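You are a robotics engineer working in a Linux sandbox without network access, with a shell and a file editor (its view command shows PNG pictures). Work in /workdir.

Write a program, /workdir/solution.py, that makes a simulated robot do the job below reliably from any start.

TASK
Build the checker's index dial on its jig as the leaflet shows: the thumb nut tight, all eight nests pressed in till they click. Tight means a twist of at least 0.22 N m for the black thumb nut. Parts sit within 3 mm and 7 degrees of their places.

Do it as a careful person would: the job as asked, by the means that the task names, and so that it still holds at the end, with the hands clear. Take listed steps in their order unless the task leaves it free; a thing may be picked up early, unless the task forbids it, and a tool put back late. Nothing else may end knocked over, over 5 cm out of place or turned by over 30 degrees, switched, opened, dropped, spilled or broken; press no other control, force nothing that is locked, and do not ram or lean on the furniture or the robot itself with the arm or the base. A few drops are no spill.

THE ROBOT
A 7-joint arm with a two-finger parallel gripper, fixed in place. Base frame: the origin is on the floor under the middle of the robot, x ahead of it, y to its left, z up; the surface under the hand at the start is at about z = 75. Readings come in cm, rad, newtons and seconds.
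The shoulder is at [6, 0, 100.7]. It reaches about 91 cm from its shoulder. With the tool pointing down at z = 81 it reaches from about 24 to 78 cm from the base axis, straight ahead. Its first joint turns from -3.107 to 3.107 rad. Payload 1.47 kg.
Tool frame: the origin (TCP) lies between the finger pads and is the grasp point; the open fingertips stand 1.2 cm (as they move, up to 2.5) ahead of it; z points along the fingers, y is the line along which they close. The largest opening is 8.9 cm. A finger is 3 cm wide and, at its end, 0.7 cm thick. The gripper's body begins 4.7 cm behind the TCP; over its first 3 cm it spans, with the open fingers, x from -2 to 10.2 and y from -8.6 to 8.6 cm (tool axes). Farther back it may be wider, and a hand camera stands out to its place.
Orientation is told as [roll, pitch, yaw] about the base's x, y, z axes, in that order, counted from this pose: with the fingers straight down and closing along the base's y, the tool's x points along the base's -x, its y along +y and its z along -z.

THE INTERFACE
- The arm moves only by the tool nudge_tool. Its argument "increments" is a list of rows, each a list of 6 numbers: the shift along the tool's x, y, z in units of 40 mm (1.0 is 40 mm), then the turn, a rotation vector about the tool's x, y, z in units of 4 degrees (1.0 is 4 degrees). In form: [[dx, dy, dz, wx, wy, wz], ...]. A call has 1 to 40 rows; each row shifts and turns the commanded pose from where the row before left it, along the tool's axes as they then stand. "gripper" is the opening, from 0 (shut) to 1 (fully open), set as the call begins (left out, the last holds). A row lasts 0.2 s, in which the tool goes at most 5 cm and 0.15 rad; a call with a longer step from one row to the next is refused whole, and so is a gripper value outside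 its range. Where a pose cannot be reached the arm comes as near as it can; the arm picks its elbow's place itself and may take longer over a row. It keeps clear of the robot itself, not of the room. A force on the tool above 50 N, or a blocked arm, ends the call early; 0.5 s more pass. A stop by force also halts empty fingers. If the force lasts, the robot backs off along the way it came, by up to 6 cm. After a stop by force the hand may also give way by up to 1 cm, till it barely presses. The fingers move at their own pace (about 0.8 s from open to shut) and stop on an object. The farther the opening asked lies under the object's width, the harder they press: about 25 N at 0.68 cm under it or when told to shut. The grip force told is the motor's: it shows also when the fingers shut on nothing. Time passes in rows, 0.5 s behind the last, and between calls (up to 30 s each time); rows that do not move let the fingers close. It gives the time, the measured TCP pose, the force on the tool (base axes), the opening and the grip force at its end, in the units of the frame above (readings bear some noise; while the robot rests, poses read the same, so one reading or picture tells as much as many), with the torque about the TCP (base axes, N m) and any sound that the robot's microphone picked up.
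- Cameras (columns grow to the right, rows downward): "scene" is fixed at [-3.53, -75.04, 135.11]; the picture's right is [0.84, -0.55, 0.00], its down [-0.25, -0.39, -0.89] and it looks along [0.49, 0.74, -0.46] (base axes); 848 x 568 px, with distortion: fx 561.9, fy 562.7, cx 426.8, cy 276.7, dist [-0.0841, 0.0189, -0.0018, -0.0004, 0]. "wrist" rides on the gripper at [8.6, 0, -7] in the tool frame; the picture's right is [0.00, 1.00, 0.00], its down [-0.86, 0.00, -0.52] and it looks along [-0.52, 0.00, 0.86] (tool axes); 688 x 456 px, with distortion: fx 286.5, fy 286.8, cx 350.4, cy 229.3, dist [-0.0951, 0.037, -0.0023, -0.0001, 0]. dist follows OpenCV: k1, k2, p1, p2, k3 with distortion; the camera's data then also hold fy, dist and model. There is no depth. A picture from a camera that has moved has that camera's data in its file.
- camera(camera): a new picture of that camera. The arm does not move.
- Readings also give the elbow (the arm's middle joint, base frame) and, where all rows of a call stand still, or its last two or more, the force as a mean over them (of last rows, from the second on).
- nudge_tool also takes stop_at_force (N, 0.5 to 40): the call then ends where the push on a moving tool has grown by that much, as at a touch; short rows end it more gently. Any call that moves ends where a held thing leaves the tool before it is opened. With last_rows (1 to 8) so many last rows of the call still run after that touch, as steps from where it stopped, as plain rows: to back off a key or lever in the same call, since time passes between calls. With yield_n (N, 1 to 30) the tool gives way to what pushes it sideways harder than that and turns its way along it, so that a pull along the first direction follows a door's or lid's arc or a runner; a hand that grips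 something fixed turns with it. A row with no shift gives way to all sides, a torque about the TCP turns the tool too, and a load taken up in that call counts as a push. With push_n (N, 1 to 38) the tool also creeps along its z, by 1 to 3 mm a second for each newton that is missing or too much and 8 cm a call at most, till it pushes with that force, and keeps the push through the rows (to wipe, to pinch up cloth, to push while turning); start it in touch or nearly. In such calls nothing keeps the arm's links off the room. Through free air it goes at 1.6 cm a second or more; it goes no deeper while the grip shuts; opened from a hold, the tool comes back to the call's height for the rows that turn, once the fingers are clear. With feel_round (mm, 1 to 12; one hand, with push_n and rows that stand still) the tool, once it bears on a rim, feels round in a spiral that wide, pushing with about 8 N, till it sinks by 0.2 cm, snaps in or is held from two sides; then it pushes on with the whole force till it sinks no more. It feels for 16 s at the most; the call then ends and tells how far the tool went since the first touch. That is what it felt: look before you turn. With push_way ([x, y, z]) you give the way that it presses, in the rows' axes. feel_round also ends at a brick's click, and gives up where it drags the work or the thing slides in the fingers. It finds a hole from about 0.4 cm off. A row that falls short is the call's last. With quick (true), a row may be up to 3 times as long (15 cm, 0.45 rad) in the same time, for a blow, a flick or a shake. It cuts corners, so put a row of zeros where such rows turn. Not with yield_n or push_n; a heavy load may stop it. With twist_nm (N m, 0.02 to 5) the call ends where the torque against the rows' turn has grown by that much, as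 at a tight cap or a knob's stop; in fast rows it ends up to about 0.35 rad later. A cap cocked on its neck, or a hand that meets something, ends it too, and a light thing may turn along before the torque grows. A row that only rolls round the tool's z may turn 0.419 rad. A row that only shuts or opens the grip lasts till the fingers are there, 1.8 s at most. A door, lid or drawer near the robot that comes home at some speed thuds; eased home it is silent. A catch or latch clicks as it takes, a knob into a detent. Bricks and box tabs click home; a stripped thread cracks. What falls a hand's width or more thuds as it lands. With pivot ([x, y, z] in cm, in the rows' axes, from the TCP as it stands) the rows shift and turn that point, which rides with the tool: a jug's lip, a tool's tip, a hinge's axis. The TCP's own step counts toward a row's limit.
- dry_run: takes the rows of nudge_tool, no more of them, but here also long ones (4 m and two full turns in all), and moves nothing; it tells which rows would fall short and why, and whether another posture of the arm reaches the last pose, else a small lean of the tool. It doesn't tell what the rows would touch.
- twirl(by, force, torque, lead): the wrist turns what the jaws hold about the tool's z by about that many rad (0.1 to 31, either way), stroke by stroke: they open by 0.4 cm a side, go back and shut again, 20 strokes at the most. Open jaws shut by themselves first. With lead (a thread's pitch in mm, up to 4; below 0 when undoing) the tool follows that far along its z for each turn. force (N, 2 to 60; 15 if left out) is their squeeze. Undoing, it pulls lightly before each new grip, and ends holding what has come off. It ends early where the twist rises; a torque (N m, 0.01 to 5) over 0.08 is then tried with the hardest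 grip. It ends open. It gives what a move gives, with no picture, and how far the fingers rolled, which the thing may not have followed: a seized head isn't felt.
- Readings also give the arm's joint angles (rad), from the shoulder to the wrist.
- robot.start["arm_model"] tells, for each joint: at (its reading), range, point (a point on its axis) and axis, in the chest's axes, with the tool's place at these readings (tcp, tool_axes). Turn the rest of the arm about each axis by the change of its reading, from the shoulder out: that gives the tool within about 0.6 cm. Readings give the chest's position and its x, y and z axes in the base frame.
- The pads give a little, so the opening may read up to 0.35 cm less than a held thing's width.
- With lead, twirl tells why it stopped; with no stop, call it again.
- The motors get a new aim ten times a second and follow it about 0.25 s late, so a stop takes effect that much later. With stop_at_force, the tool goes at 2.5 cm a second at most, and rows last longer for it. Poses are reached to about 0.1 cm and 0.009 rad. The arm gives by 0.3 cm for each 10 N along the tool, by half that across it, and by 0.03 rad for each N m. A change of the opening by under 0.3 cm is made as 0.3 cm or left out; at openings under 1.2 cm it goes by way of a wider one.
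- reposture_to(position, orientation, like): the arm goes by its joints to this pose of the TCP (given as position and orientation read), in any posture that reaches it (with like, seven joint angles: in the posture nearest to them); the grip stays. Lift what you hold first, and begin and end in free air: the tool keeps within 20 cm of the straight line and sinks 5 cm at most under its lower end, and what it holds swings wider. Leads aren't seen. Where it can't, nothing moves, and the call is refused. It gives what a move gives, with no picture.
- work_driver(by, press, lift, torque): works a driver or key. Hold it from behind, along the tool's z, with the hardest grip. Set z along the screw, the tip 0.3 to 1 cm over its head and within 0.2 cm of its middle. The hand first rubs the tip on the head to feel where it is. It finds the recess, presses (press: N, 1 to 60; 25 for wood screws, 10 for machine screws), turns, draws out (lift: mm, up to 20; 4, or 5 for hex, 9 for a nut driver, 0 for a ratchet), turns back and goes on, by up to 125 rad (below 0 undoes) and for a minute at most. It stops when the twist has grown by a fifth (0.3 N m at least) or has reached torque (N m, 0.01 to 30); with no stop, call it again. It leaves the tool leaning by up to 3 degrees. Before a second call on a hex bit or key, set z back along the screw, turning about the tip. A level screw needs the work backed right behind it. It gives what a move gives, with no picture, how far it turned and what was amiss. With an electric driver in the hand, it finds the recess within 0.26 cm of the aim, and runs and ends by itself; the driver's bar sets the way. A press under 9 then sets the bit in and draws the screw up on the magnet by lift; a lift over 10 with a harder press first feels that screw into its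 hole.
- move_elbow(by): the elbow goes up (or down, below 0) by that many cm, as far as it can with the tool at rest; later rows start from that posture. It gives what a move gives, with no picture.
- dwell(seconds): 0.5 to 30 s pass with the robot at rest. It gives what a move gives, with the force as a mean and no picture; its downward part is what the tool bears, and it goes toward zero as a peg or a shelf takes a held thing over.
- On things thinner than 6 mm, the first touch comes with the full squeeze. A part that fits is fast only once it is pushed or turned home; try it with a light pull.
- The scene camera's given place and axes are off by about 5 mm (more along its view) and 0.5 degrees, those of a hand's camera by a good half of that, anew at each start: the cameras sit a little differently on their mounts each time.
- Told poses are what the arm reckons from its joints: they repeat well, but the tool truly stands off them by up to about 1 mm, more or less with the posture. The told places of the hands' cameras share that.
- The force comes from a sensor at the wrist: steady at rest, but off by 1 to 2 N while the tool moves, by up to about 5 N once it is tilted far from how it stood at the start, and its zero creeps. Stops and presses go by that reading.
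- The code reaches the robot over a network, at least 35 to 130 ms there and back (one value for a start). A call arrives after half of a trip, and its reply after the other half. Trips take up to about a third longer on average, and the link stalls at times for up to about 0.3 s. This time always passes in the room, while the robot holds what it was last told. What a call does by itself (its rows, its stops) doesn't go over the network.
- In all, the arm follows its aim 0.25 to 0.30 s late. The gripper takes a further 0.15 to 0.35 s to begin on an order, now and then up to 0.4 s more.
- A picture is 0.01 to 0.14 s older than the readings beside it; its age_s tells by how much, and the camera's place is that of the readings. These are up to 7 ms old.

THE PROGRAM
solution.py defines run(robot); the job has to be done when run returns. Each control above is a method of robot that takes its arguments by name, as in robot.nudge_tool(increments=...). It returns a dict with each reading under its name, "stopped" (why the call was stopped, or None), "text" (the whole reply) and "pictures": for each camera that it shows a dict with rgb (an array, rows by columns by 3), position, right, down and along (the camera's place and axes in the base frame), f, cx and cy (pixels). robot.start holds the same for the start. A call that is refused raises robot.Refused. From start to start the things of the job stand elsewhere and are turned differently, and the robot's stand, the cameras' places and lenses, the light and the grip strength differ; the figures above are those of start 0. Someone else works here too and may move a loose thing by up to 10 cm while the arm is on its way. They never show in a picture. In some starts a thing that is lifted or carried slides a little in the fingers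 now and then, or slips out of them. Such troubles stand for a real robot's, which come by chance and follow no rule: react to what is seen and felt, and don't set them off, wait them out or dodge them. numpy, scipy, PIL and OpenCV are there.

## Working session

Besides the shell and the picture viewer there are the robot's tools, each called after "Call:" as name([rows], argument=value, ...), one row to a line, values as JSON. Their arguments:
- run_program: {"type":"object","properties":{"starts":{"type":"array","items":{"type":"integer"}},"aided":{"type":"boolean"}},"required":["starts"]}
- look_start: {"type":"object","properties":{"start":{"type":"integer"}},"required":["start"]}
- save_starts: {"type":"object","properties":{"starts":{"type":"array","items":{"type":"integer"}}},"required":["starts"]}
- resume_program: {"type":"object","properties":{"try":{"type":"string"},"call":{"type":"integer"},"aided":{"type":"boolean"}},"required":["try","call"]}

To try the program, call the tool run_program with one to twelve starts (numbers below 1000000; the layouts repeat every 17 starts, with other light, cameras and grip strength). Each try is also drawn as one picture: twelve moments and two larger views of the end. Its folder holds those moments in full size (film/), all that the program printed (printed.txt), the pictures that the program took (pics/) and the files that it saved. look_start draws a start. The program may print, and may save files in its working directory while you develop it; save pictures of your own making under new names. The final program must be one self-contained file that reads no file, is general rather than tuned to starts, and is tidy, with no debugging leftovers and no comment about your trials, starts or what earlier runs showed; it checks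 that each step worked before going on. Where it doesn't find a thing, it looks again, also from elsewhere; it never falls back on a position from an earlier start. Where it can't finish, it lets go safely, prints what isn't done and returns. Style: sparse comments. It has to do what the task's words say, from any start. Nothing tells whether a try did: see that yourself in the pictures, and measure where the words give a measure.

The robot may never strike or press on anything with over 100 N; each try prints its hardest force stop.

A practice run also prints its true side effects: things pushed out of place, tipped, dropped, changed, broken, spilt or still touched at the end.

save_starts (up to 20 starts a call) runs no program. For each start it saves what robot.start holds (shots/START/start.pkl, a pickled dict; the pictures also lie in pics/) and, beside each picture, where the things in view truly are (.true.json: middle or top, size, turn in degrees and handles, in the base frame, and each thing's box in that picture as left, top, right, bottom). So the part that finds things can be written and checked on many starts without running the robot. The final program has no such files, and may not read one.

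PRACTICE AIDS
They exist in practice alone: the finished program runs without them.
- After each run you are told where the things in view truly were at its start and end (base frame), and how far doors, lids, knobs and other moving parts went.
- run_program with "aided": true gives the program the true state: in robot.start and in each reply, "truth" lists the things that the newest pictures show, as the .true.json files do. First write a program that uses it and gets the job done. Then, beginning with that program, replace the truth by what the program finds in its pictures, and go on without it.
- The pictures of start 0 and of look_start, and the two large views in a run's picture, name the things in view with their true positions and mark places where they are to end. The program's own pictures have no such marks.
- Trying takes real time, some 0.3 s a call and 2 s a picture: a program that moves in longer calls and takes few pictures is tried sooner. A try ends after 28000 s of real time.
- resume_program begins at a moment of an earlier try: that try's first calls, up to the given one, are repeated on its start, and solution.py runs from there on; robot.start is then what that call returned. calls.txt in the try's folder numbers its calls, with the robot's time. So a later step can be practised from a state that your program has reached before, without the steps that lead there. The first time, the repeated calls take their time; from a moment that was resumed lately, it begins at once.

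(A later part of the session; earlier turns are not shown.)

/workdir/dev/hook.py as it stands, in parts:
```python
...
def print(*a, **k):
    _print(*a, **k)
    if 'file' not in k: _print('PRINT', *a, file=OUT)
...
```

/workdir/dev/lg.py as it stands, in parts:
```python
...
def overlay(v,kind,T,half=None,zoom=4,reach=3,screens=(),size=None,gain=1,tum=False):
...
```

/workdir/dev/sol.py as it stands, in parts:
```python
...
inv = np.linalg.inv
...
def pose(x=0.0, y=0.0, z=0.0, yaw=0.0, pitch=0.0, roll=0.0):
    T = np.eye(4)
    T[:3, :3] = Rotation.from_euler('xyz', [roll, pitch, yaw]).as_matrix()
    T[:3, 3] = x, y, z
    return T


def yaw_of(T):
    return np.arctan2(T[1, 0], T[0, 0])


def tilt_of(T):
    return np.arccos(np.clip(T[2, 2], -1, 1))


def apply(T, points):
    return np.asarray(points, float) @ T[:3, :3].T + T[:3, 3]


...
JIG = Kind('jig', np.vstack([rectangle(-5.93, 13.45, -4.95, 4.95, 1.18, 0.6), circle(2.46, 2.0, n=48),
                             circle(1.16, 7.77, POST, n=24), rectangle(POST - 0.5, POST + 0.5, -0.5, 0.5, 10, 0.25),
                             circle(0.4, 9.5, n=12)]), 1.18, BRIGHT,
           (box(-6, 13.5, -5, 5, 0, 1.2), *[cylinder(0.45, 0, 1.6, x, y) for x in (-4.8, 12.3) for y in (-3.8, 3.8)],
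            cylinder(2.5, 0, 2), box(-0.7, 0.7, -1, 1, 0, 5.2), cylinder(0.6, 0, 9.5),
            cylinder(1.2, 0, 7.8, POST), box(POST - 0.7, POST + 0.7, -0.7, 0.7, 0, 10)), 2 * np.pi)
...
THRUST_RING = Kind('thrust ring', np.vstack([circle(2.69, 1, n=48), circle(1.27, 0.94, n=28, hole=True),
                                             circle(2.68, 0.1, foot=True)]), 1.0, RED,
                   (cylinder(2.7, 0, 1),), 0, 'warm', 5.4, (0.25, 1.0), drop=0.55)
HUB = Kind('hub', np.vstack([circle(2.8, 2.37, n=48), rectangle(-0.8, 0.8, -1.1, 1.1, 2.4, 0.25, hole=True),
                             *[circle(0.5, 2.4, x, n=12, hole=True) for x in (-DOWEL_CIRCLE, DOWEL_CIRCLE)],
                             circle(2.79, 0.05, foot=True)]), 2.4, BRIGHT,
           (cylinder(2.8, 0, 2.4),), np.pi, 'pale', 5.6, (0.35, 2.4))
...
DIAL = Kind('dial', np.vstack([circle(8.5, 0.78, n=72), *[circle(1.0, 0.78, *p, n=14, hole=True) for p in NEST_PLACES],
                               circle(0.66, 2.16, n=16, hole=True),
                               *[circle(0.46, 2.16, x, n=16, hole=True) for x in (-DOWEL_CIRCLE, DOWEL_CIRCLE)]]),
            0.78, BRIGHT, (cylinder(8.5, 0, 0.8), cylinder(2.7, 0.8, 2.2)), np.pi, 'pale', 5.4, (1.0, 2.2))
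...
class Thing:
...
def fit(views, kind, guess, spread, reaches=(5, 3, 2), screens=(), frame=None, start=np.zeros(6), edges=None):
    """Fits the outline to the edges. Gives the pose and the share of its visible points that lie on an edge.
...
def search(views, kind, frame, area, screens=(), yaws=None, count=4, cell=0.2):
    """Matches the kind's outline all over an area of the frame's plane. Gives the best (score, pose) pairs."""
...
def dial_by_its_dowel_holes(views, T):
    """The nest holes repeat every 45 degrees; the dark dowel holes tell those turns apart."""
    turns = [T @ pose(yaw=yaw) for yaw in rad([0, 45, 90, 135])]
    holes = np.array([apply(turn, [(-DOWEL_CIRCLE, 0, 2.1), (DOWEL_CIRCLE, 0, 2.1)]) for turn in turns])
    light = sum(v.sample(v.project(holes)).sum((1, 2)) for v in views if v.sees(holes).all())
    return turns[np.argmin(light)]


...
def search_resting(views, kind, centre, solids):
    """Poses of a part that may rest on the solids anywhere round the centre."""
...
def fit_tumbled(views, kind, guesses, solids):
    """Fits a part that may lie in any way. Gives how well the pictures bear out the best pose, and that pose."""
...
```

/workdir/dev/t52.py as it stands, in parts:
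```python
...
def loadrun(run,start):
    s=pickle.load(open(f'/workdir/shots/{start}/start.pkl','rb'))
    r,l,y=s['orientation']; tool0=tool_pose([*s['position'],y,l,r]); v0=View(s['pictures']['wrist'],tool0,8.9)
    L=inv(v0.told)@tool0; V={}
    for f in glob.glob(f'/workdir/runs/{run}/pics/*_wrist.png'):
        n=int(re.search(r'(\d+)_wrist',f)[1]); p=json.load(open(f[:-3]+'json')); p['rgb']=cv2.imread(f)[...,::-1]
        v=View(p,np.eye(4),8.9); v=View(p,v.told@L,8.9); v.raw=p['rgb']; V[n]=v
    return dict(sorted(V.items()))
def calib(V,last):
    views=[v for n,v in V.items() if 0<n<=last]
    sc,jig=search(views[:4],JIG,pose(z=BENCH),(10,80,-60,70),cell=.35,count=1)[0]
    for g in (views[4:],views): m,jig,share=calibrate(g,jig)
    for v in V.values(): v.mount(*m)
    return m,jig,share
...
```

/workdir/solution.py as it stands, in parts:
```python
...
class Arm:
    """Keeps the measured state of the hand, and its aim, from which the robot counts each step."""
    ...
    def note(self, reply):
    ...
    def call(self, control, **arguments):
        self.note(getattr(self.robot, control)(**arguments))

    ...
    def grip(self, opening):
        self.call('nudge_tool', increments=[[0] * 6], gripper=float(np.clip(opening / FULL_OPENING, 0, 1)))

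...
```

```bash
cd /workdir/dev && cat sol.py; cat > t60.py <<'E'
from t52 import *
V=loadrun('059_start123456',123456); m,jig,share=calib(V,51); print(m,jig[:3,3],np.degrees(yaw_of(jig)),share)
fixed=[Thing(JIG,jig),Thing(THRUST_RING,jig@pose(z=2)),Thing(HUB,jig@pose(z=3))]
solids=[s for t in fixed for s in t.solids()]
ims=[]
for g in ([611,615,619],[684,688,692],[803,807,814]):
    views=[V[n] for n in g]
    sc,T=search(views,DIAL,jig,(-30,0,-20,10),count=1)[0]
    Tf,sh=fit(views,DIAL,T,(.5,.5,0,0,0,.1),(4,3,2),solids)
    merit,T2=fit_tumbled(views,DIAL,[T]+search_resting(views,DIAL,apply(T,DIAL.middle),solids),solids)
    T2=dial_by_its_dowel_holes(views,T2)
    print(g,'flat',Tf[:3,3],round(sh,2),'tumbled',T2[:3,3],np.degrees(tilt_of(T2)).round(1),np.degrees(yaw_of(T2)).round(1),round(merit,2),'in jig',(inv(jig)@T2)[:3,3])
    ims+= [overlay(v,DIAL,T2,size=450,tum=True)[:448,:448] for v in views]
cv2.imwrite('o.png',np.vstack([np.hstack(ims[k:k+3]) for k in (0,3,6)]))
E
time python t60.py
```

```text
"""Builds the index dial on its jig. Lengths are in cm, angles in rad, poses are 4 x 4 in the base frame."""
from collections import deque
from copy import copy
from dataclasses import dataclass, replace
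from functools import cached_property, lru_cache
from itertools import product

import cv2
import numpy as np
from scipy.optimize import least_squares
from scipy.sparse.csgraph import dijkstra
from scipy.spatial import KDTree
from scipy.spatial.transform import Rotation

BENCH = 75.0
SHOULDER = np.array([6.0, 0.0, 100.7])
FULL_OPENING = 8.9
WRIST_LIMIT = 3.05
UP = np.array([0.0, 0.0, 1.0])
FINGERS_DOWN = np.diag([-1.0, 1.0, -1.0])
rad = np.radians
inv = np.linalg.inv
norm = np.linalg.norm


class Trouble(Exception):
    """A step went wrong in a way that a new attempt may mend."""


class GiveUp(Exception):
    """The job cannot be finished."""


# ---------------------------------------------------------------- geometry

def wrap(angle, period=2 * np.pi):
    return (angle + period / 2) % period - period / 2


def unit(vectors):
    return vectors / (norm(vectors, axis=-1, keepdims=True) + 1e-12)


def dot(a, b):
    return (a * b).sum(-1, keepdims=True)


def pose(x=0.0, y=0.0, z=0.0, yaw=0.0, pitch=0.0, roll=0.0):
    T = np.eye(4)
    T[:3, :3] = Rotation.from_euler('xyz', [roll, pitch, yaw]).as_matrix()
    T[:3, 3] = x, y, z
    return T


def yaw_of(T):
    return np.arctan2(T[1, 0], T[0, 0])


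def tilt_of(T):
    return np.arccos(np.clip(T[2, 2], -1, 1))


def apply(T, points):
    return np.asarray(points, float) @ T[:3, :3].T + T[:3, 3]


def raised(T, height):
    return pose(z=height) @ T


def nudged(T, step, frame):
    """T shifted along the frame's axes and turned about them."""
    change = np.eye(4)
    change[:3, :3], change[:3, 3] = Rotation.from_rotvec(step[3:]).as_matrix(), step[:3]
    return frame @ change @ inv(frame) @ T


def distance(A, B):
    return norm(A[:3, 3] - B[:3, 3])


@dataclass
class Solid:
    """A box whose upright edges may be rounded, down to a cylinder."""
    T: np.ndarray
    half: np.ndarray
    radius: float = 0.0

    def at(self, T):
        return Solid(T @ self.T, self.half, self.radius)

    def grown(self, margin):
        return Solid(self.T, self.half + margin, self.radius + margin)

    def filled(self):
        """The solid with the room under it, which a hand that comes from above cannot use."""
        depth = max(self.T[2, 3] - self.half[2] - BENCH, 0) / 2 * (self.T[2, 2] > 0.999)
        return Solid(raised(self.T, -depth), self.half + depth * UP, self.radius) if depth else self

    def local(self, points):
        return (points - self.T[:3, 3]) @ self.T[:3, :3]

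    def gap(self, points):
        q = np.abs(self.local(points)) - self.half
        side = q[..., :2] + self.radius
        side = norm(np.maximum(side, 0), axis=-1) + np.minimum(side.max(-1), 0) - self.radius
        return np.hypot(np.maximum(side, 0), np.maximum(q[..., 2], 0)) + np.minimum(np.maximum(side, q[..., 2]), 0)

    def hides(self, eye, points):
        start = self.local(eye)
        way = self.local(points) - start + 1e-9
        a, b = (-self.half - start) / way, (self.half - start) / way
        enter, leave = np.minimum(a, b).max(-1), np.maximum(a, b).min(-1)
        enter, leave = np.maximum(enter, 0), np.minimum(leave, 1)
        if self.radius < self.half[:2].max():
            return enter < leave
        nearest = np.clip(-(way[..., :2] @ start[:2]) / (way[..., :2] ** 2).sum(-1), enter, leave)
        return (enter < leave) & (norm(start[:2] + nearest[..., None] * way[..., :2], axis=-1) < self.radius)

    def base(self):
        """The outline of its underside."""
        x, y, z = self.half
        rows = circle(x, -z, n=int(12 * x) + 12) if self.radius else rectangle(-x, x, -y, y, -z)
        return np.c_[apply(self.T, rows[:, :3]), rows[:, 3:6] @ self.T[:3, :3].T, rows[:, 6]]

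    def skin(self, spacing):
        axes = [np.linspace(-h, h, int(np.ceil(2 * h / spacing)) + 1) for h in self.half]
        grid = np.stack(np.meshgrid(*axes), -1).reshape(-1, 3)
        grid = grid[np.isclose(np.abs(grid), self.half).any(1)]
        core = np.clip(grid[:, :2], self.radius - self.half[:2], self.half[:2] - self.radius)
        rim = grid[:, :2] - core
        grid[:, :2] = core + rim * np.minimum(1, self.radius / (norm(rim, axis=1, keepdims=True) + 1e-9))
        return apply(self.T, grid)


def box(x0, x1, y0, y1, z0, z1, radius=0.0):
    low, high = np.array([x0, y0, z0], float), np.array([x1, y1, z1], float)
    return Solid(pose(*(low + high) / 2), np.abs(high - low) / 2, radius)


def cylinder(r, z0, z1, x=0.0, y=0.0):
    return box(x - r, x + r, y - r, y + r, z0, z1, r)


# An outline is an array of rows: a point, the level normal that points out of the part, and
# a flag for edges at the foot of a wall, which show only where the wall faces the camera.

def circle(r, z, x=0.0, y=0.0, n=36, hole=False, foot=False):
    a = (np.arange(n) + 0.5) * 2 * np.pi / n
    out = np.c_[np.cos(a), np.sin(a), np.zeros(n)]
    return np.c_[out * r + [x, y, z], -out if hole else out, np.full(n, foot)]


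def lines(corners, z, spacing=0.35, foot=False):
    """Edges from corner to corner, with the part on their left."""
    rows = []
    for a, b in zip(np.array(corners[:-1], float), np.array(corners[1:], float)):
        length = norm(b - a)
        way = (b - a) / length
        for t in np.linspace(0.15, length - 0.15, max(2, round(length / spacing))):
            rows.append([*(a + t * way), z, way[1], -way[0], 0, foot])
    return np.array(rows)


def rectangle(x0, x1, y0, y1, z, spacing=0.35, hole=False):
    corners = [(x0, y0), (x1, y0), (x1, y1), (x0, y1), (x0, y0)]
    return lines(corners[::-1] if hole else corners, z, spacing)


# ---------------------------------------------------------------- the things of the job

BRIGHT, RED, BLUE, NOT_GREEN = (0.6, 0.2, 0.2), (1.0, 0.0, 0.0), (0.0, -1.0, 1.0), (1.0, -1.0, 0.0)


@dataclass(eq=False)
class Kind:
    name: str
    outline: np.ndarray
    level: float                # height of the face that is searched for
    channel: tuple              # mix of colours in which that face stands out
    solids: tuple = ()
    period: float = 0.0         # turn after which it looks the same; 0 if round
    colour: str = ''
    width: float = 0.0          # across the grip
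    band: tuple = (0.0, 0.0)    # heights between which the fingers may hold it
    offsets: tuple = (0.0,)     # how far off the middle of the pads it may be held
    drop: float = 0.0           # height over its seat at which the hand can go no lower

    @property
    def top(self):
        return self.outline[self.outline[:, 6] == 0]

    @cached_property
    def rims(self):
        return np.vstack([self.top] + [solid.base() for solid in self.solids])

    @property
    def radius(self):
        return norm(self.outline[:, :2], axis=1).max()

    @property
    def middle(self):
        return self.level / 2 * UP

    def edges(self, eye):
        """Points and directions of the clear edges that show from an eye above, all in the thing's own frame."""
        facing = dot(unit(eye - self.outline[:, :3]), self.outline[:, 3:6])[:, 0] > 0.3
        rows = self.outline[facing | (self.outline[:, 6] == 0)]
        return rows[:, :3], np.cross(UP, rows[:, 3:6])

    def all_edges(self, eye):
        """The same for an eye on any side, with the flanks."""
        flanks = [side * s.radius * unit(np.cross(UP, eye)) + (s.T[2, 3] + z) * UP for s in self.solids if s.radius
                  for side in (-1, 1) for z in np.arange(0.15 - s.half[2], s.half[2] - 0.1, 0.2)]
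        points = np.vstack([self.rims[:, :3], *flanks])
        ways = np.vstack([np.cross(UP, self.rims[:, 3:6])] + [UP] * len(flanks))
        rays = points + np.array([0.2, 0.5, 1, 2, 3])[:, None, None] * unit(eye - points)
        shown = np.min([solid.gap(rays) for solid in self.solids], axis=(0, 1)) > -0.03
        return points[shown], ways[shown]


POST, DOWEL_CIRCLE, NEST_CIRCLE = 11.0, 1.9, 6.4
NEST_PLACES = [(NEST_CIRCLE * np.cos(a), NEST_CIRCLE * np.sin(a)) for a in rad(22.5 + 45 * np.arange(8))]
FIRM_TORQUE, LEAST_TORQUE = 0.45, 0.3   # N m
THREAD_LEAD = 1.5                       # mm
BLADE = pose(yaw=rad(205))

JIG = Kind('jig', np.vstack([rectangle(-5.93, 13.45, -4.95, 4.95, 1.18, 0.6), circle(2.46, 2.0, n=48),
                             circle(1.16, 7.77, POST, n=24), rectangle(POST - 0.5, POST + 0.5, -0.5, 0.5, 10, 0.25),
                             circle(0.4, 9.5, n=12)]), 1.18, BRIGHT,
           (box(-6, 13.5, -5, 5, 0, 1.2), *[cylinder(0.45, 0, 1.6, x, y) for x in (-4.8, 12.3) for y in (-3.8, 3.8)],
            cylinder(2.5, 0, 2), box(-0.7, 0.7, -1, 1, 0, 5.2), cylinder(0.6, 0, 9.5),
            cylinder(1.2, 0, 7.8, POST), box(POST - 0.7, POST + 0.7, -0.7, 0.7, 0, 10)), 2 * np.pi)
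LEAFLET = Kind('leaflet', lines([(-21, 1.5), (-21, 0), (21, 0), (21, 1.5)], 0.3, 0.5), 0.3, RED,
               (box(-21.5, 21.5, 0, 1, 0, 30).at(pose(roll=rad(-27))), box(-21.5, 21.5, 0.2, 19.5, 0, 1),
                box(-21.5, 21.5, 9, 19.5, 0, 18)), 2 * np.pi)
MAST = Kind('mast', np.vstack([lines([(-8, 5.6), (-8, 0), (-6, 0)], 0.2), lines([(-6, 0), (6, 0)], 0.2),
                               lines([(6, 0), (8, 0), (8, 2)], 0.2)]), 0.2, RED,
            (box(-6, 6, -0.1, 6.1, 0, 16.5), box(-8, 8, 0, 6, 0, 0.7), cylinder(1.4, 0, 90, 0, 3)), 2 * np.pi)
BLOCK = Kind('dowel block', rectangle(-4.22, 4.22, -1.99, 1.99, 1.8), 1.8, RED,
             (box(-4.2, 4.2, -2, 2, 0, 1.8),), np.pi, 'warm')
TRAY = Kind('nest tray', rectangle(-12.3, 12.3, -7.35, 7.35, 1.2, 0.6), 1.2, BLUE,
            (box(-11, 11, -6.1, 6.1, 0, 0.3), *[box(-12.3, 12.3, 6.1 * s, 7.35 * s, 0, 1.4) for s in (-1, 1)],
             *[box(11 * s, 12.3 * s, -7.35, 7.35, 0, 1.4) for s in (-1, 1)]), np.pi, 'blue')

THRUST_RING = Kind('thrust ring', np.vstack([circle(2.69, 1, n=48), circle(1.27, 0.94, n=28, hole=True),
                                             circle(2.68, 0.1, foot=True)]), 1.0, RED,
                   (cylinder(2.7, 0, 1),), 0, 'warm', 5.4, (0.25, 1.0), drop=0.55)
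HUB = Kind('hub', np.vstack([circle(2.8, 2.37, n=48), rectangle(-0.8, 0.8, -1.1, 1.1, 2.4, 0.25, hole=True),
                             *[circle(0.5, 2.4, x, n=12, hole=True) for x in (-DOWEL_CIRCLE, DOWEL_CIRCLE)],
                             circle(2.79, 0.05, foot=True)]), 2.4, BRIGHT,
           (cylinder(2.8, 0, 2.4),), np.pi, 'pale', 5.6, (0.35, 2.4))
DOWEL = Kind('dowel', np.vstack([circle(0.29, 3.79, n=16), circle(0.4, 3.67, n=16, foot=True),
                                 circle(0.4, 0.1, n=40, foot=True)]), 3.8, BRIGHT,
             (cylinder(0.4, 0, 3.8),), 0, 'pale', 0.8, (1.65, 3.8), (0.75, -0.75), drop=1.0)
DIAL = Kind('dial', np.vstack([circle(8.5, 0.78, n=72), *[circle(1.0, 0.78, *p, n=14, hole=True) for p in NEST_PLACES],
                               circle(0.66, 2.16, n=16, hole=True),
                               *[circle(0.46, 2.16, x, n=16, hole=True) for x in (-DOWEL_CIRCLE, DOWEL_CIRCLE)]]),
            0.78, BRIGHT, (cylinder(8.5, 0, 0.8), cylinder(2.7, 0.8, 2.2)), np.pi, 'pale', 5.4, (1.0, 2.2))
CLAMP_RING = Kind('clamp ring', np.vstack([circle(2.29, 0.97, n=48), circle(0.73, 1, n=24, hole=True),
                                           circle(2.27, 0.03, foot=True)]), 1.0, BRIGHT,
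                  (cylinder(2.3, 0, 1),), 0, 'pale', 4.6, (0.2, 1.0), (0.0, -1.0))
NUT = Kind('thumb nut', np.vstack([circle(2.06, 2.2, n=48), circle(0.59, 2.2, n=16, hole=True),
                                   circle(2.08, 0.82, foot=True)]), 2.2, NOT_GREEN,
           (cylinder(2.1, 0.8, 2.2), cylinder(1.15, 0, 0.8)), 0, 'dark', 4.2, (0.5, 2.2))
NEST = Kind('nest', np.vstack([circle(1.3, 2), circle(0.49, 1.96, n=12, hole=True),
                               circle(1.01, 0.28, n=24, foot=True)]), 2.0, RED,
            (cylinder(1.3, 0.8, 2), cylinder(0.95, 0, 0.8)), 0, 'red', 2.6, (0.65, 2.0), drop=0.3)
BLADE_CORNERS = apply(BLADE, [(1.7, -0.25, 0), (7.4, -0.25, 0), (7.4, 0.25, 0), (1.7, 0.25, 0)])[:, :2]
GATE = Kind('gate', np.vstack([lines([(-1.3, -1.3), (1.3, -1.3), (1.3, 1.3), (-1.3, 1.3), (-1.3, -0.2)], 2, 0.25),
                               rectangle(-0.85, 0.85, -0.85, 0.85, 2, 0.3, hole=True), lines(BLADE_CORNERS, 2)]),
            2.0, RED, (box(-1.3, 1.3, -1.3, 1.3, 0, 2), box(1, 7.4, -0.25, 0.25, 0, 2).at(BLADE)),
            2 * np.pi, 'warm', 2.6, (0.4, 2.0), (0.0, 1.45, -1.45))
TWO_FACED = THRUST_RING, HUB, DOWEL, CLAMP_RING

CHECKER = box(-42, 3, 31, 70, 0, 46)
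COLUMN = cylinder(7.5, 60, 112, *SHOULDER[:2])


@dataclass(eq=False)
class Thing:
    kind: Kind
    T: np.ndarray
    stray: bool = False         # has fallen and does not stand as it did

    @property
    def middle(self):
        return apply(self.T, self.kind.middle)

    @property
    def lies(self):
        return tilt_of(self.T) > rad(40)

    def solids(self):
        return [solid.at(self.T) for solid in self.kind.solids]


def flipped(kind, T):
    return T @ pose(z=kind.level, roll=np.pi)


def fingertip(opening):
    """How far the fingertips stand ahead of the TCP."""
    return np.sqrt(5.5 ** 2 - (opening / 2 - 0.9) ** 2) - 2.96


@lru_cache(maxsize=None)
def hand_solids(opening):
    y, tip = opening / 2, fingertip(opening)
    solids = [box(-2.3, 2.3, -5, 5, -8, -4.7, 1.5), box(-3.4, 3.4, -5.5, 5.5, -13, -8, 2.5)]
    for side in (-1, 1):
        for half, thick, far, near in ((1.5, 0.8, 0, 2), (1.5, 1.3, 2, 4), (1.4, 3.2, 4, 6), (1.2, 4.2, 6, 9)):
            solids.append(box(-half, half, side * y, side * (y + thick), tip - near, tip - far))
    return solids


@lru_cache(maxsize=None)
def hand_points(opening, spacing):
    others = [box(-5.6, -2.5, -1.6, 1.6, -12.8, -8.3), box(7.2, 11, -1.8, 1.8, -9.3, -5.3), box(3, 7.2, -1, 1, -13, -9),
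              cylinder(4.0, -20, -13), box(-1.3, 1.3, -5.8, 5.8, -18, -15.3), cylinder(4.6, -30, -20)]
    return np.vstack([s.skin(spacing if min(s.half) < 0.7 else 2 * spacing) for s in hand_solids(opening) + others])


# ---------------------------------------------------------------- vision

class View:
    """A picture of the wrist camera, with the hand's pose when it was taken."""

    def __init__(self, picture, tool, opening):
        self.rgb = cv2.GaussianBlur(picture['rgb'].astype(np.float32), (0, 0), 0.7)
        self.focal = np.array([picture['f'], picture['fy']])
        self.centre = np.array([picture['cx'], picture['cy']])
        self.dist = picture['dist']
        self.told = pose(*picture['position'])
        axes = np.array([picture['right'], picture['down'], picture['along']], float).T
        self.told[:3, :3] = Rotation.from_matrix(axes).as_matrix()
        self.T = self.told
        self.tool = tool
        self.screens = [s.grown(0.06).at(tool) for s in hand_solids(round(opening, 1))]

    @cached_property
    def grain(self):
        """How clear an edge runs through each pixel, and its direction as a doubled angle."""
< truncated lines 344-1395 >
...      return min(ways, key=lambda way: way[0][0])
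        leans = {NUT: LEANS[:1], DOWEL: LEANS}.get(kind, LEANS[:7])
        return choose_grasp(Thing(kind, T), place, solids, upright_grasps(kind, leans)), T

    def free_spots(self, thing):
        """Spots on the bench with room for the thing, in easy reach; the best first."""
        spots = plane_grid(self.jig, (-38, 42, -13, 7), 0, 3.0).reshape(-1, 3)
        room = np.min([solid.gap(spots + 0.5 * UP) for solid in self.solids(but=thing)], axis=0) - thing.kind.radius
        stretch = np.maximum(np.abs(norm((spots - SHOULDER)[:, :2], axis=1) - 45) - 10, 0)
        order = np.argsort(0.02 * norm(spots - thing.middle, axis=1) + 0.5 * stretch - np.minimum(room, 5))
        return spots[order[room[order] > 1]][:20]

    def way_closer(self, thing, place):
        """A grasp and a free spot for a thing that is too far off or lies awkwardly."""
        kind, solids, spots = thing.kind, self.solids(but=thing), self.free_spots(thing)
        attitude, grasps = np.eye(4), odd_grasps(thing, solids, self.random)
        if thing.lies:
            attitude[:3, :3] = (pose(pitch=np.pi / 2) if kind is DOWEL else thing.T)[:3, :3]
            attitude[2, 3] = 0.3 - apply(attitude, kind.rims[:, :3])[:, 2].min()
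        elif not thing.stray:
            grasps = [*upright_grasps(kind, LEANS), *grasps]
        for spot, yaw in product(spots[::2], rad([0, 90, 180, 270])):
            cost, state, spot = choose_grasp(thing, pose(*spot, yaw_of(self.jig) + yaw) @ attitude, solids, grasps)
            if cost < np.inf and (choose_turn(Thing(kind, spot), spots, solids) if thing.lies and kind is not DOWEL
                                  else self.direct_way(thing, spot, place)[0][0] < np.inf):
                return state, spot
        raise Trouble('there is no room for the hand')

    def shift(self, thing, state, spot):
        """Moves the thing to the spot and looks how it has come to rest there."""
        self.pick(thing, state)
        if not self.held:
            raise Trouble('the part is not where it was')
        self.set_down(spot)
        merit, thing = self.inspect(thing.kind, spot)
        if merit < 0.33:
            raise Trouble('the part is not where it was set down')
        self.loose.append(thing)
        return thing

    def pick(self, thing, state):
        """Takes the thing and lifts it. Nothing is held after reaching for a dowel that is no longer there."""
        arm, kind = self.arm, thing.kind
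        grasp = inv(thing.T) @ tool_pose(state)
        width = span(kind, grasp)
        self.set_jaws(width + PLAY)
        self.travel(above(state, HOVER))
        if not thing.stray:
            self.sight(thing)
        state = state_of(thing.T @ grasp)
        reached = arm.move(above(state, 4.5)) and arm.move(state, 0.3, stop_at_force=5)
        if reached and kind is DOWEL and thing.lies:
            reached = arm.move(above(state, -0.5), 0.05, stop_at_force=4)
        if not reached:
            if not thing.stray or arm.state[2] > state[2] + 0.25:
                raise Trouble('the fingers met something')
            arm.move(above(arm.aim, 0.1))
        arm.grip(width - 0.8)
        if kind is DOWEL and arm.gap < 0.3:
            self.release()
            self.astray |= thing.stray
            self.loose.remove(thing)
            return
        T, share, screens = thing.T, 1, self.screens()
        hidden = any(s.hides(apply(arm.tool, arm.lens), apply(T, kind.level * UP)) for s in screens)
        if not (hidden or thing.stray or kind is DOWEL):
            views, spread = [arm.picture()], (0.1, 0.1, 0, 0, 0, 0.05 * bool(kind.period))
            twists = rad([0, -4, 4] if kind is GATE else [0])
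            T, share = best_of(fit(views, kind, T @ pose(yaw=yaw), spread, (6, 3, 2), screens) for yaw in twists)
        if abs(arm.gap - width) > 0.4 or share < 0.4:
            raise Trouble('the fingers did not close on the part')
        self.loose.remove(thing)
        self.held, self.origin, self.astray = Thing(kind, inv(arm.tool) @ T), replace(thing, T=T), True
        self.held.T[1, 3] -= self.held.middle[1]
        if kind is NUT and norm((T - self.jig)[:2, 3]) < 0.6:
            self.unscrew()
        if not (arm.move(above(arm.aim, 2.5), 0.5, stop_at_force=20) and arm.move(above(arm.aim, HOVER - 2.5), 2)):
            raise Trouble('the part could not be lifted')

    def sight(self, thing):
        """Takes a close picture of the thing and corrects its pose."""
        views, screens = [self.arm.picture()], self.screens()
        base = thing
        if thing.kind is DOWEL:
            base = next(other for other in self.loose if other.kind is BLOCK)
        kind, half = base.kind, base.kind.radius + 1.5
        yaws = rad([-6, 0, 6] if kind.period else [0])
        guesses = [base.T, search(views, kind, base.T, (-half, half, -half, half), screens, yaws, 1, 0.1)[0][1]]
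        spread = 0.4, 0.4, 0, 0, 0, 0.08 * bool(kind.period)
        T, share = best_of(fit(views, kind, guess, spread, (6, 4, 3, 2), screens) for guess in guesses)
        if share < 0.55 or kind is DIAL and abs(yaw_of(inv(T) @ dial_by_its_dowel_holes(views, T))) > 0.1:
            raise Trouble('the part is not where it was')
        thing.T, base.T = T @ inv(base.T) @ thing.T, T

    def check_grip(self):
        """Looks at the held thing and follows it if it has slid in the fingers."""
        arm = self.arm
        if not self.holding():
            raise Trouble('the part slipped out of the fingers')
        if tilt_of(arm.tool @ self.held.T) > rad(5):
            return
        T, share = pose_in_hand(arm.picture(), self.held.kind, arm.tool @ self.held.T)
        if share > 0.5:
            self.held.T = inv(arm.tool) @ T
            self.held.T[1, 3] = 0

    # -- setting

    def goal_for(self, place):
        return state_of(place @ inv(self.held.T))

    def hover(self, place, least=CARRY):
        self.travel(above(self.goal_for(place), max(least - place[2, 3], HOVER)))
        self.check_grip()
        return self.goal_for(place)

    def insert(self, place, entry):
        lowest = self.goal_for(place)[2] + self.held.kind.drop
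        for _ in range(3):
            goal = self.hover(place)
            self.arm.move(above(goal, entry + 0.6), 2)
            if self.slide_home(goal, max(lowest - goal[2], 0) if self.held.kind.drop else 0):
                return
            self.draw_out()
        raise Trouble('the part does not go in')

    def lower(self, height):
        self.arm.move(np.r_[self.arm.aim[:2], height, self.arm.aim[3:]], 0.1, stop_at_force=6)

    def slide_home(self, goal, drop):
        """Lowers the held thing till it is that far over its seat, and feels for the way in wherever it catches."""
        arm = self.arm
        for _ in range(3):
            start = arm.state[2]
            self.lower(goal[2] + (drop or -0.7))
            if self.holding() and arm.state[2] > goal[2] + drop + 0.2:
                arm.press(14, feel_round=4)
            off = arm.state - goal
            if not self.holding() or norm(off[:2]) > 0.6:
                return False
            if off[2] < drop + 0.2:
                return off[2] > -1.0
            if arm.state[2] > start - 0.3:
                return False
        return False

    def touch(self, kind, place, entry):
        """Lowers the shut fingertips on the part's top. Gives how far over its seat they meet it."""
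        arm = self.arm
        self.set_jaws(0)
        top = raised(place, kind.level + fingertip(0))
        tools = [top @ tool_pose([0, 0, 0, yaw, 0, 0]) @ pose(offset)
                 for yaw in rad(np.arange(0, 360, 15)) for offset in kind.offsets]
        cost, states = awkwardness(tools, 0, self.solids())
        goal = states[np.argmin(cost + 0.2 * effort(states, arm.aim))]
        self.travel(above(goal, HOVER))
        arm.move(above(goal, entry + 0.7), 2)
        self.lower(goal[2] - 0.8)
        return arm.state[2] - goal[2]

    def click_in(self, place):
        """Presses on the nest till it clicks."""
        arm = self.arm
        if -0.3 < self.touch(NEST, place, 0.8) < 0.7:
            for push in (24, 35):
                if 'snap' not in arm.sounds:
                    arm.press(push)
        self.draw_out()
        self.set_jaws(FULL_OPENING)

    def draw_out(self):
        """Raises the hand straight up, clear of the spindle."""
        arm = self.arm
        lowest = apply(arm.tool, self.riding_points())[:, 2].min()
        if lowest < CARRY - 1:
            arm.move(above(arm.aim, 3), 0.5)
            arm.move(above(arm.aim, max(CARRY - lowest - 3, 0)), 1.5)

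    def start_thread(self, place):
        """Sets the nut on the thread and turns it without letting go, till it withstands a light pull."""
        arm = self.arm
        for aside in ((0, 0), (0.2, 0), (-0.2, 0), (0, 0.2), (0, -0.2)):
            turn = azimuth(place[:3, 3]) + rad(300) - self.goal_for(place)[3]
            goal = self.hover(place @ pose(yaw=turn))
            goal[:2] += arm.tool[:2, :2] @ aside
            arm.move(above(goal, 1.6), 2)
            arm.move(above(goal, 0.3), 0.06, stop_at_force=4)
            arm.screw(rad(200), 5)
            arm.move(above(arm.aim, 0.15), 0.1)
            low = arm.state[2]
            arm.move(above(arm.aim, 0.6), 0.05, stop_at_force=5)
            if self.holding() and arm.state[2] < low + 0.2:
                return
            self.draw_out()
        raise Trouble('the nut does not take the thread')

    def screw_on(self, place):
        """Turns the nut down till it has twice withstood the firm torque, or the least one if the fingers slip."""
        arm = self.arm
        self.start_thread(place)
        self.held = None
        arm.grip(NUT.width + PLAY)
        turned = tight = 0
        for torque in [FIRM_TORQUE] * 6 + [LEAST_TORQUE] * 2:
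            self.lower(place[2, 3] + NUT.band[0] + fingertip(NUT.width) + 0.3)
            arm.twirl(12, torque)
            turned += arm.reply['fingers rolled']
            tight += 'torque asked' in (arm.reply['stopped'] or '')
            if tight == 2 or arm.gap < 1:
                break
        if tight < 2:
            raise Trouble('the nut does not come tight')
        if turned < 15:
            raise Trouble('the nut has jammed on the thread')

    def unscrew(self):
        for _ in range(5):
            self.arm.twirl(-12, 1.0)
            if self.holding() and self.arm.gap < NUT.width + 0.3:
                return
        self.held = None
        raise Trouble('the nut does not come off')

    def release(self):
        if self.held:
            self.arm.grip(span(self.held.kind, inv(self.held.T)) + PLAY)
        self.held = None
        self.arm.move(above(self.arm.aim, 3), 1)
        self.arm.move(above(self.arm.aim, 5))

    def set_down(self, spot):
        goal = self.hover(spot, BENCH)
        self.arm.move(above(goal, 2.5), 2)
        self.arm.move(above(goal, -0.4), 0.12, stop_at_force=4)
        self.release()

    def put_back(self):
        """Frees the hand: what it holds goes back to where it came from."""
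        if self.holding():
            self.draw_out()
            self.set_down(self.origin.T)
            self.loose.append(self.origin)
            self.astray = self.origin.stray
        else:
            self.held = None
            self.arm.grip(min(self.arm.gap + PLAY, FULL_OPENING))
            self.draw_out()

    def confirm(self, step):
        """Checks that the part sits at its place: a dowel by touch, a nest by its click, and all in a picture."""
        kind, place = step.kind, self.place_of(step)
        if kind is NEST and 'snap' not in self.arm.sounds:
            self.click_in(place)
        if kind is DOWEL:
            there = abs(self.touch(DOWEL, place, 2.4)) < 0.35
            self.draw_out()
        else:
            there = self.seen_in_place(step) and (kind is not NEST or 'snap' in self.arm.sounds)
        if there:
            self.fixed.append(Thing(kind, self.place_of(step)))
        return there

    def seen_in_place(self, step):
        kind, points = step.kind, apply(self.place_of(step), step.kind.top[:, :3])
        screens = [s.grown(-0.05) for thing in self.fixed for s in thing.solids()]
        view = self.arm.picture()
        for again in range(3):
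            if again or view.sees(points, screens).mean() < 0.6:
                eye = view.T[:3, 3]
                view = self.look(points.mean(0), 20, lambda v: v.sees(points, screens).mean()
                                 * min(norm(v.T[:3, 3] - eye) / 15, 1) ** bool(again)) or view
            if kind in (NUT, NEST):
                self.follow_dial(view, screens)
            place, spread = self.place_of(step), (0.03, 0.03, 0.3, 0, 0, 0.03 * bool(kind.period))
            T, share = fit([view], kind, place, spread, (5, 3, 2), screens)
            # Only its colour tells the thrust ring from the bare flange under it.
            coloured_right = kind is not THRUST_RING or has_colour(face_colour([view], kind, T, screens), kind.colour)
            if share > 0.55 and coloured_right and norm((T - place)[:2, 3]) < 0.5 and -0.65 < (T - place)[2, 3] < 0.4:
                return True
        return False

    def follow_dial(self, view, screens):
        """The dial has some play on its dowels: its nests and its empty holes tell how it is turned now."""
        dial, *nests = [thing for thing in self.fixed if thing.kind in (DIAL, NEST)]
        outline = np.vstack([circle(8.5, 0.78, n=72), *[circle(1.3, 2, *p, n=18) for p in NEST_PLACES[:len(nests)]],
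                             *[circle(1.0, 0.78, *p, n=14, hole=True) for p in NEST_PLACES[len(nests) + 1:]]])
        T, share = best_of(fit([view], replace(DIAL, outline=outline), self.jig @ pose(z=5.4, yaw=yaw),
                               (0.05, 0.05, 0, 0, 0, 0.02), (6, 3, 2), screens) for yaw in rad([0, -2.5, 2.5]))
        if share > 0.6:
            dial.T = T
            for nest, place in zip(nests, NEST_PLACES):
                nest.T = T @ pose(*place)


def run(robot):
    job = Job(robot)
    try:
        job.build()
    except (GiveUp, robot.Refused) as reason:
        print(f'Stopping: {reason}')
    finally:
        job.stand_down()
        print('Not done: ' + '; '.join(step.title for step in job.left) if job.left else 'The index dial is built.')
(array([-0.188, -0.016,  0.373,  0.003,  0.003,  0.003]), array([-0.,  0.,  0.])) [39.852 -6.029 75.   ] -89.9894941705541 0.91724818959842
[611, 615, 619] flat [32.967  8.142 75.   ] 0.41 tumbled [33.005  8.05  75.608] 4.2 87.2 0.84 in jig [-14.08   -6.844   0.608]
[684, 688, 692] flat [29.892  5.431 75.   ] 0.46 tumbled [29.975  5.354 75.635] 4.4 86.0 0.83 in jig [-11.384  -9.875   0.635]
[803, 807, 814] flat [28.951  5.262 75.   ] 0.4 tumbled [29.006  5.203 75.589] 4.3 90.1 0.84 in jig [-11.233 -10.844   0.589]
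real	0m33.864s
user	0m30.376s
sys	0m4.452s
```

```bash
cd /workdir && cmp solution.py dev/final_v3.py && echo same && python - <<'E'
import glob,re,cv2,numpy as np
ims=[]
for s in [310,311,312,313,316,40004,51237,62881,73019,84550,95123,123456]:
    f=sorted(glob.glob(f'/workdir/runs/059_start{s}/pics/*_wrist.png'),key=lambda p:int(re.search(r'(\d+)_wrist',p)[1]))
    if s==313: keep=f[-6:]
ims=[cv2.resize(cv2.imread(p),None,fx=.7,fy=.7,interpolation=cv2.INTER_AREA) for p in keep]
cv2.imwrite('/workdir/dev/o.png',np.vstack([np.hstack(ims[:3]),np.hstack(ims[3:])]))
E
```

```text
same
```

View /workdir/dev/o.png

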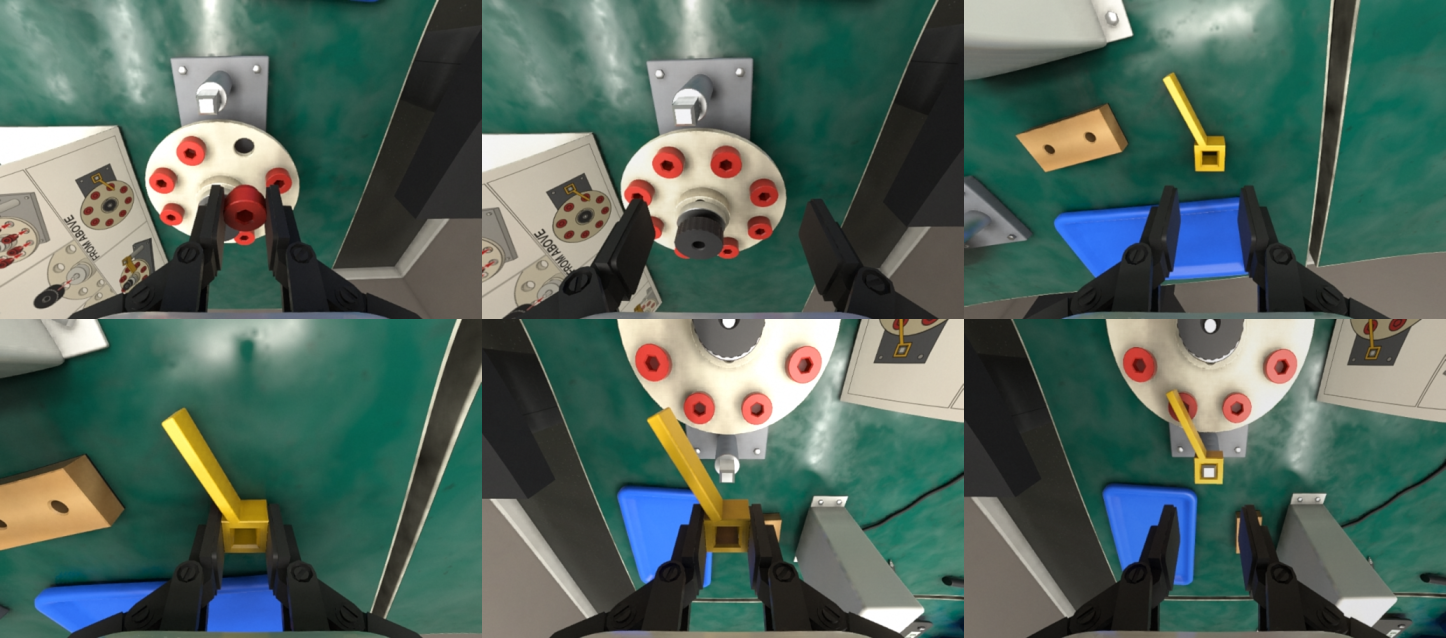

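```bash
cd /workdir && for s in 310 311 312 313 316 40004 51237 62881 73019 84550 95123 123456; do echo -n "$s: "; grep twirl runs/059_start$s/calls.txt | awk '{printf "%s ", $1}'; echo; done
cat > dev/diag_nut.py <<'E'


def run(robot):
    arm = Arm.__new__(Arm); arm.robot = robot; arm.sounds = ''; arm.note(robot.start); arm.aim = arm.state.copy()
    def yaw():
        t = robot.camera(camera='wrist')['truth']
        t = t['things'] if isinstance(t, dict) else t
        return next(x['yaw'] for x in t if 'nut' in x['name'])
    arm.call('nudge_tool', increments=[[0] * 6] * 3)
    zero, n0 = arm.reply['wrist_torque'][2], yaw()
    arm.grip(0)
    rows = []
    for step, count in ((-4, 14), (3, 22)):
        for k in range(count):
            arm.call('nudge_tool', increments=[[0, 0, 0, 0, 0, step / 4], [0] * 6, [0] * 6])
            if step > 0:
                rows.append(((n0 - yaw() + 180) % 360 - 180, arm.reply['wrist_torque'][2] - zero))
    rows = np.array(rows)
    print('end yaw', n0, ' '.join(f'{a:.0f}:{t:.2f}' for a, t in rows))
    use = rows[rows[:, 1] > 0.06]
    print('slope, twist at the end angle', np.polyfit(use[:, 0], use[:, 1], 1).round(3))
    arm.grip(5.6)
E
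cat dev/final_v3.py dev/diag_nut.py > solution.py
```

```text
310: 212 214 216 218 
311: 256 258 260 262 
312: 246 248 250 252 
313: 293 295 297 299 
316: 251 253 255 257 
40004: 285 287 289 291 
51237: 263 265 267 269 
62881: 299 301 303 305 
73019: 223 225 227 229 
84550: 236 238 240 242 
95123: 282 284 286 288 
123456: 886 888 890 892 
```

Call:
resume_program(try="059_start310", call=218, aided=true)

```text
start 310: the program ran to its end; ended at 586 s after 62 calls; force stops 0; side effects: none; picture: runs/065_start310/film.png
truly, at the start (base frame, cm): bronze thrust ring middle [52.7, 39.0, 75.5], turned 31.0 degrees; dial hub middle [27.2, 56.4, 76.2], turned -108.0 degrees; index dial middle [12.4, 51.6, 76.1], turned -45.0 degrees; steel clamp ring middle [22.3, 39.7, 75.5], turned -158.0 degrees; steel dowel middle [54.2, 30.3, 77.4], turned -38.0 degrees; steel dowel middle [57.6, 27.6, 77.4], turned -38.0 degrees; yellow reject gate middle [72.2, 16.4, 76.0], turned -172.0 degrees; red nest middle [46.4, 14.9, 76.3], turned -37.0 degrees; red nest middle [50.5, 11.7, 76.3], turned -37.0 degrees; red nest middle [54.7, 8.6, 76.3], turned -37.0 degrees; red nest middle [58.8, 5.4, 76.3], turned -37.0 degrees; red nest middle [49.7, 19.2, 76.3], turned -37.0 degrees; red nest middle [53.8, 16.0, 76.3], turned -37.0 degrees; red nest middle [57.9, 12.8, 76.3], turned -37.0 degrees; red nest middle [62.1, 9.7, 76.3], turned -37.0 degrees; black thumb nut middle [20.2, 66.6, 76.1], turned -169.0 degrees
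truly, at the end (base frame, cm): index dial middle [35.9, 41.6, 81.5], turned -46.0 degrees; steel clamp ring middle [35.9, 41.6, 83.1], turned 171.0 degrees; steel dowel middle [37.2, 40.3, 79.9], turned 0.0 degrees; red nest middle [46.4, 14.9, 76.3], turned -37.0 degrees; red nest middle [50.5, 11.7, 76.3], turned -37.0 degrees; red nest middle [54.7, 8.6, 76.3], turned -37.0 degrees; red nest middle [58.8, 5.4, 76.3], turned -37.0 degrees; red nest middle [49.7, 19.2, 76.3], turned -37.0 degrees; red nest middle [53.8, 16.0, 76.3], turned -37.0 degrees; red nest middle [57.9, 12.8, 76.3], turned -37.0 degrees; red nest middle [62.1, 9.7, 76.3], turned -37.0 degrees; black thumb nut middle [35.9, 41.6, 84.7], turned 145.0 degrees; dowel holder middle [55.9, 28.9, 75.9], turned -38.0 degrees; leaflet middle [41.5, 68.4, 88.3], turned -45.0 degrees; optical thread checker plug middle [70.1, 36.2, 84.0], turned 135.0 degrees; nest tray middle [54.2, 12.3, 75.7], turned -37.0 degrees
end yaw 151.0 -53:-0.04 -50:0.01 -47:0.00 -44:0.00 -41:0.01 -38:-0.01 -35:0.03 -32:0.09 -29:0.07 -26:0.06 -23:0.16 -20:0.22 -17:0.14 -15:0.18 -12:0.26 -9:0.20 -7:0.33 -4:0.23 -2:0.36 1:0.32 4:0.48 6:0.38
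slope, twist at the end angle [0.009 0.346]
```

```bash
cd /workdir && cp dev/final_v3.py solution.py && python -c "
for s in [271828,314159,161803,141421,577215,662607,299792,602214,918273,736450,455001,808080]: print(s,s%17,end='; ')"
```

```text
271828 15; 314159 16; 161803 14; 141421 15; 577215 14; 662607 15; 299792 14; 602214 6; 918273 1; 736450 10; 455001 13; 808080 2; 
```

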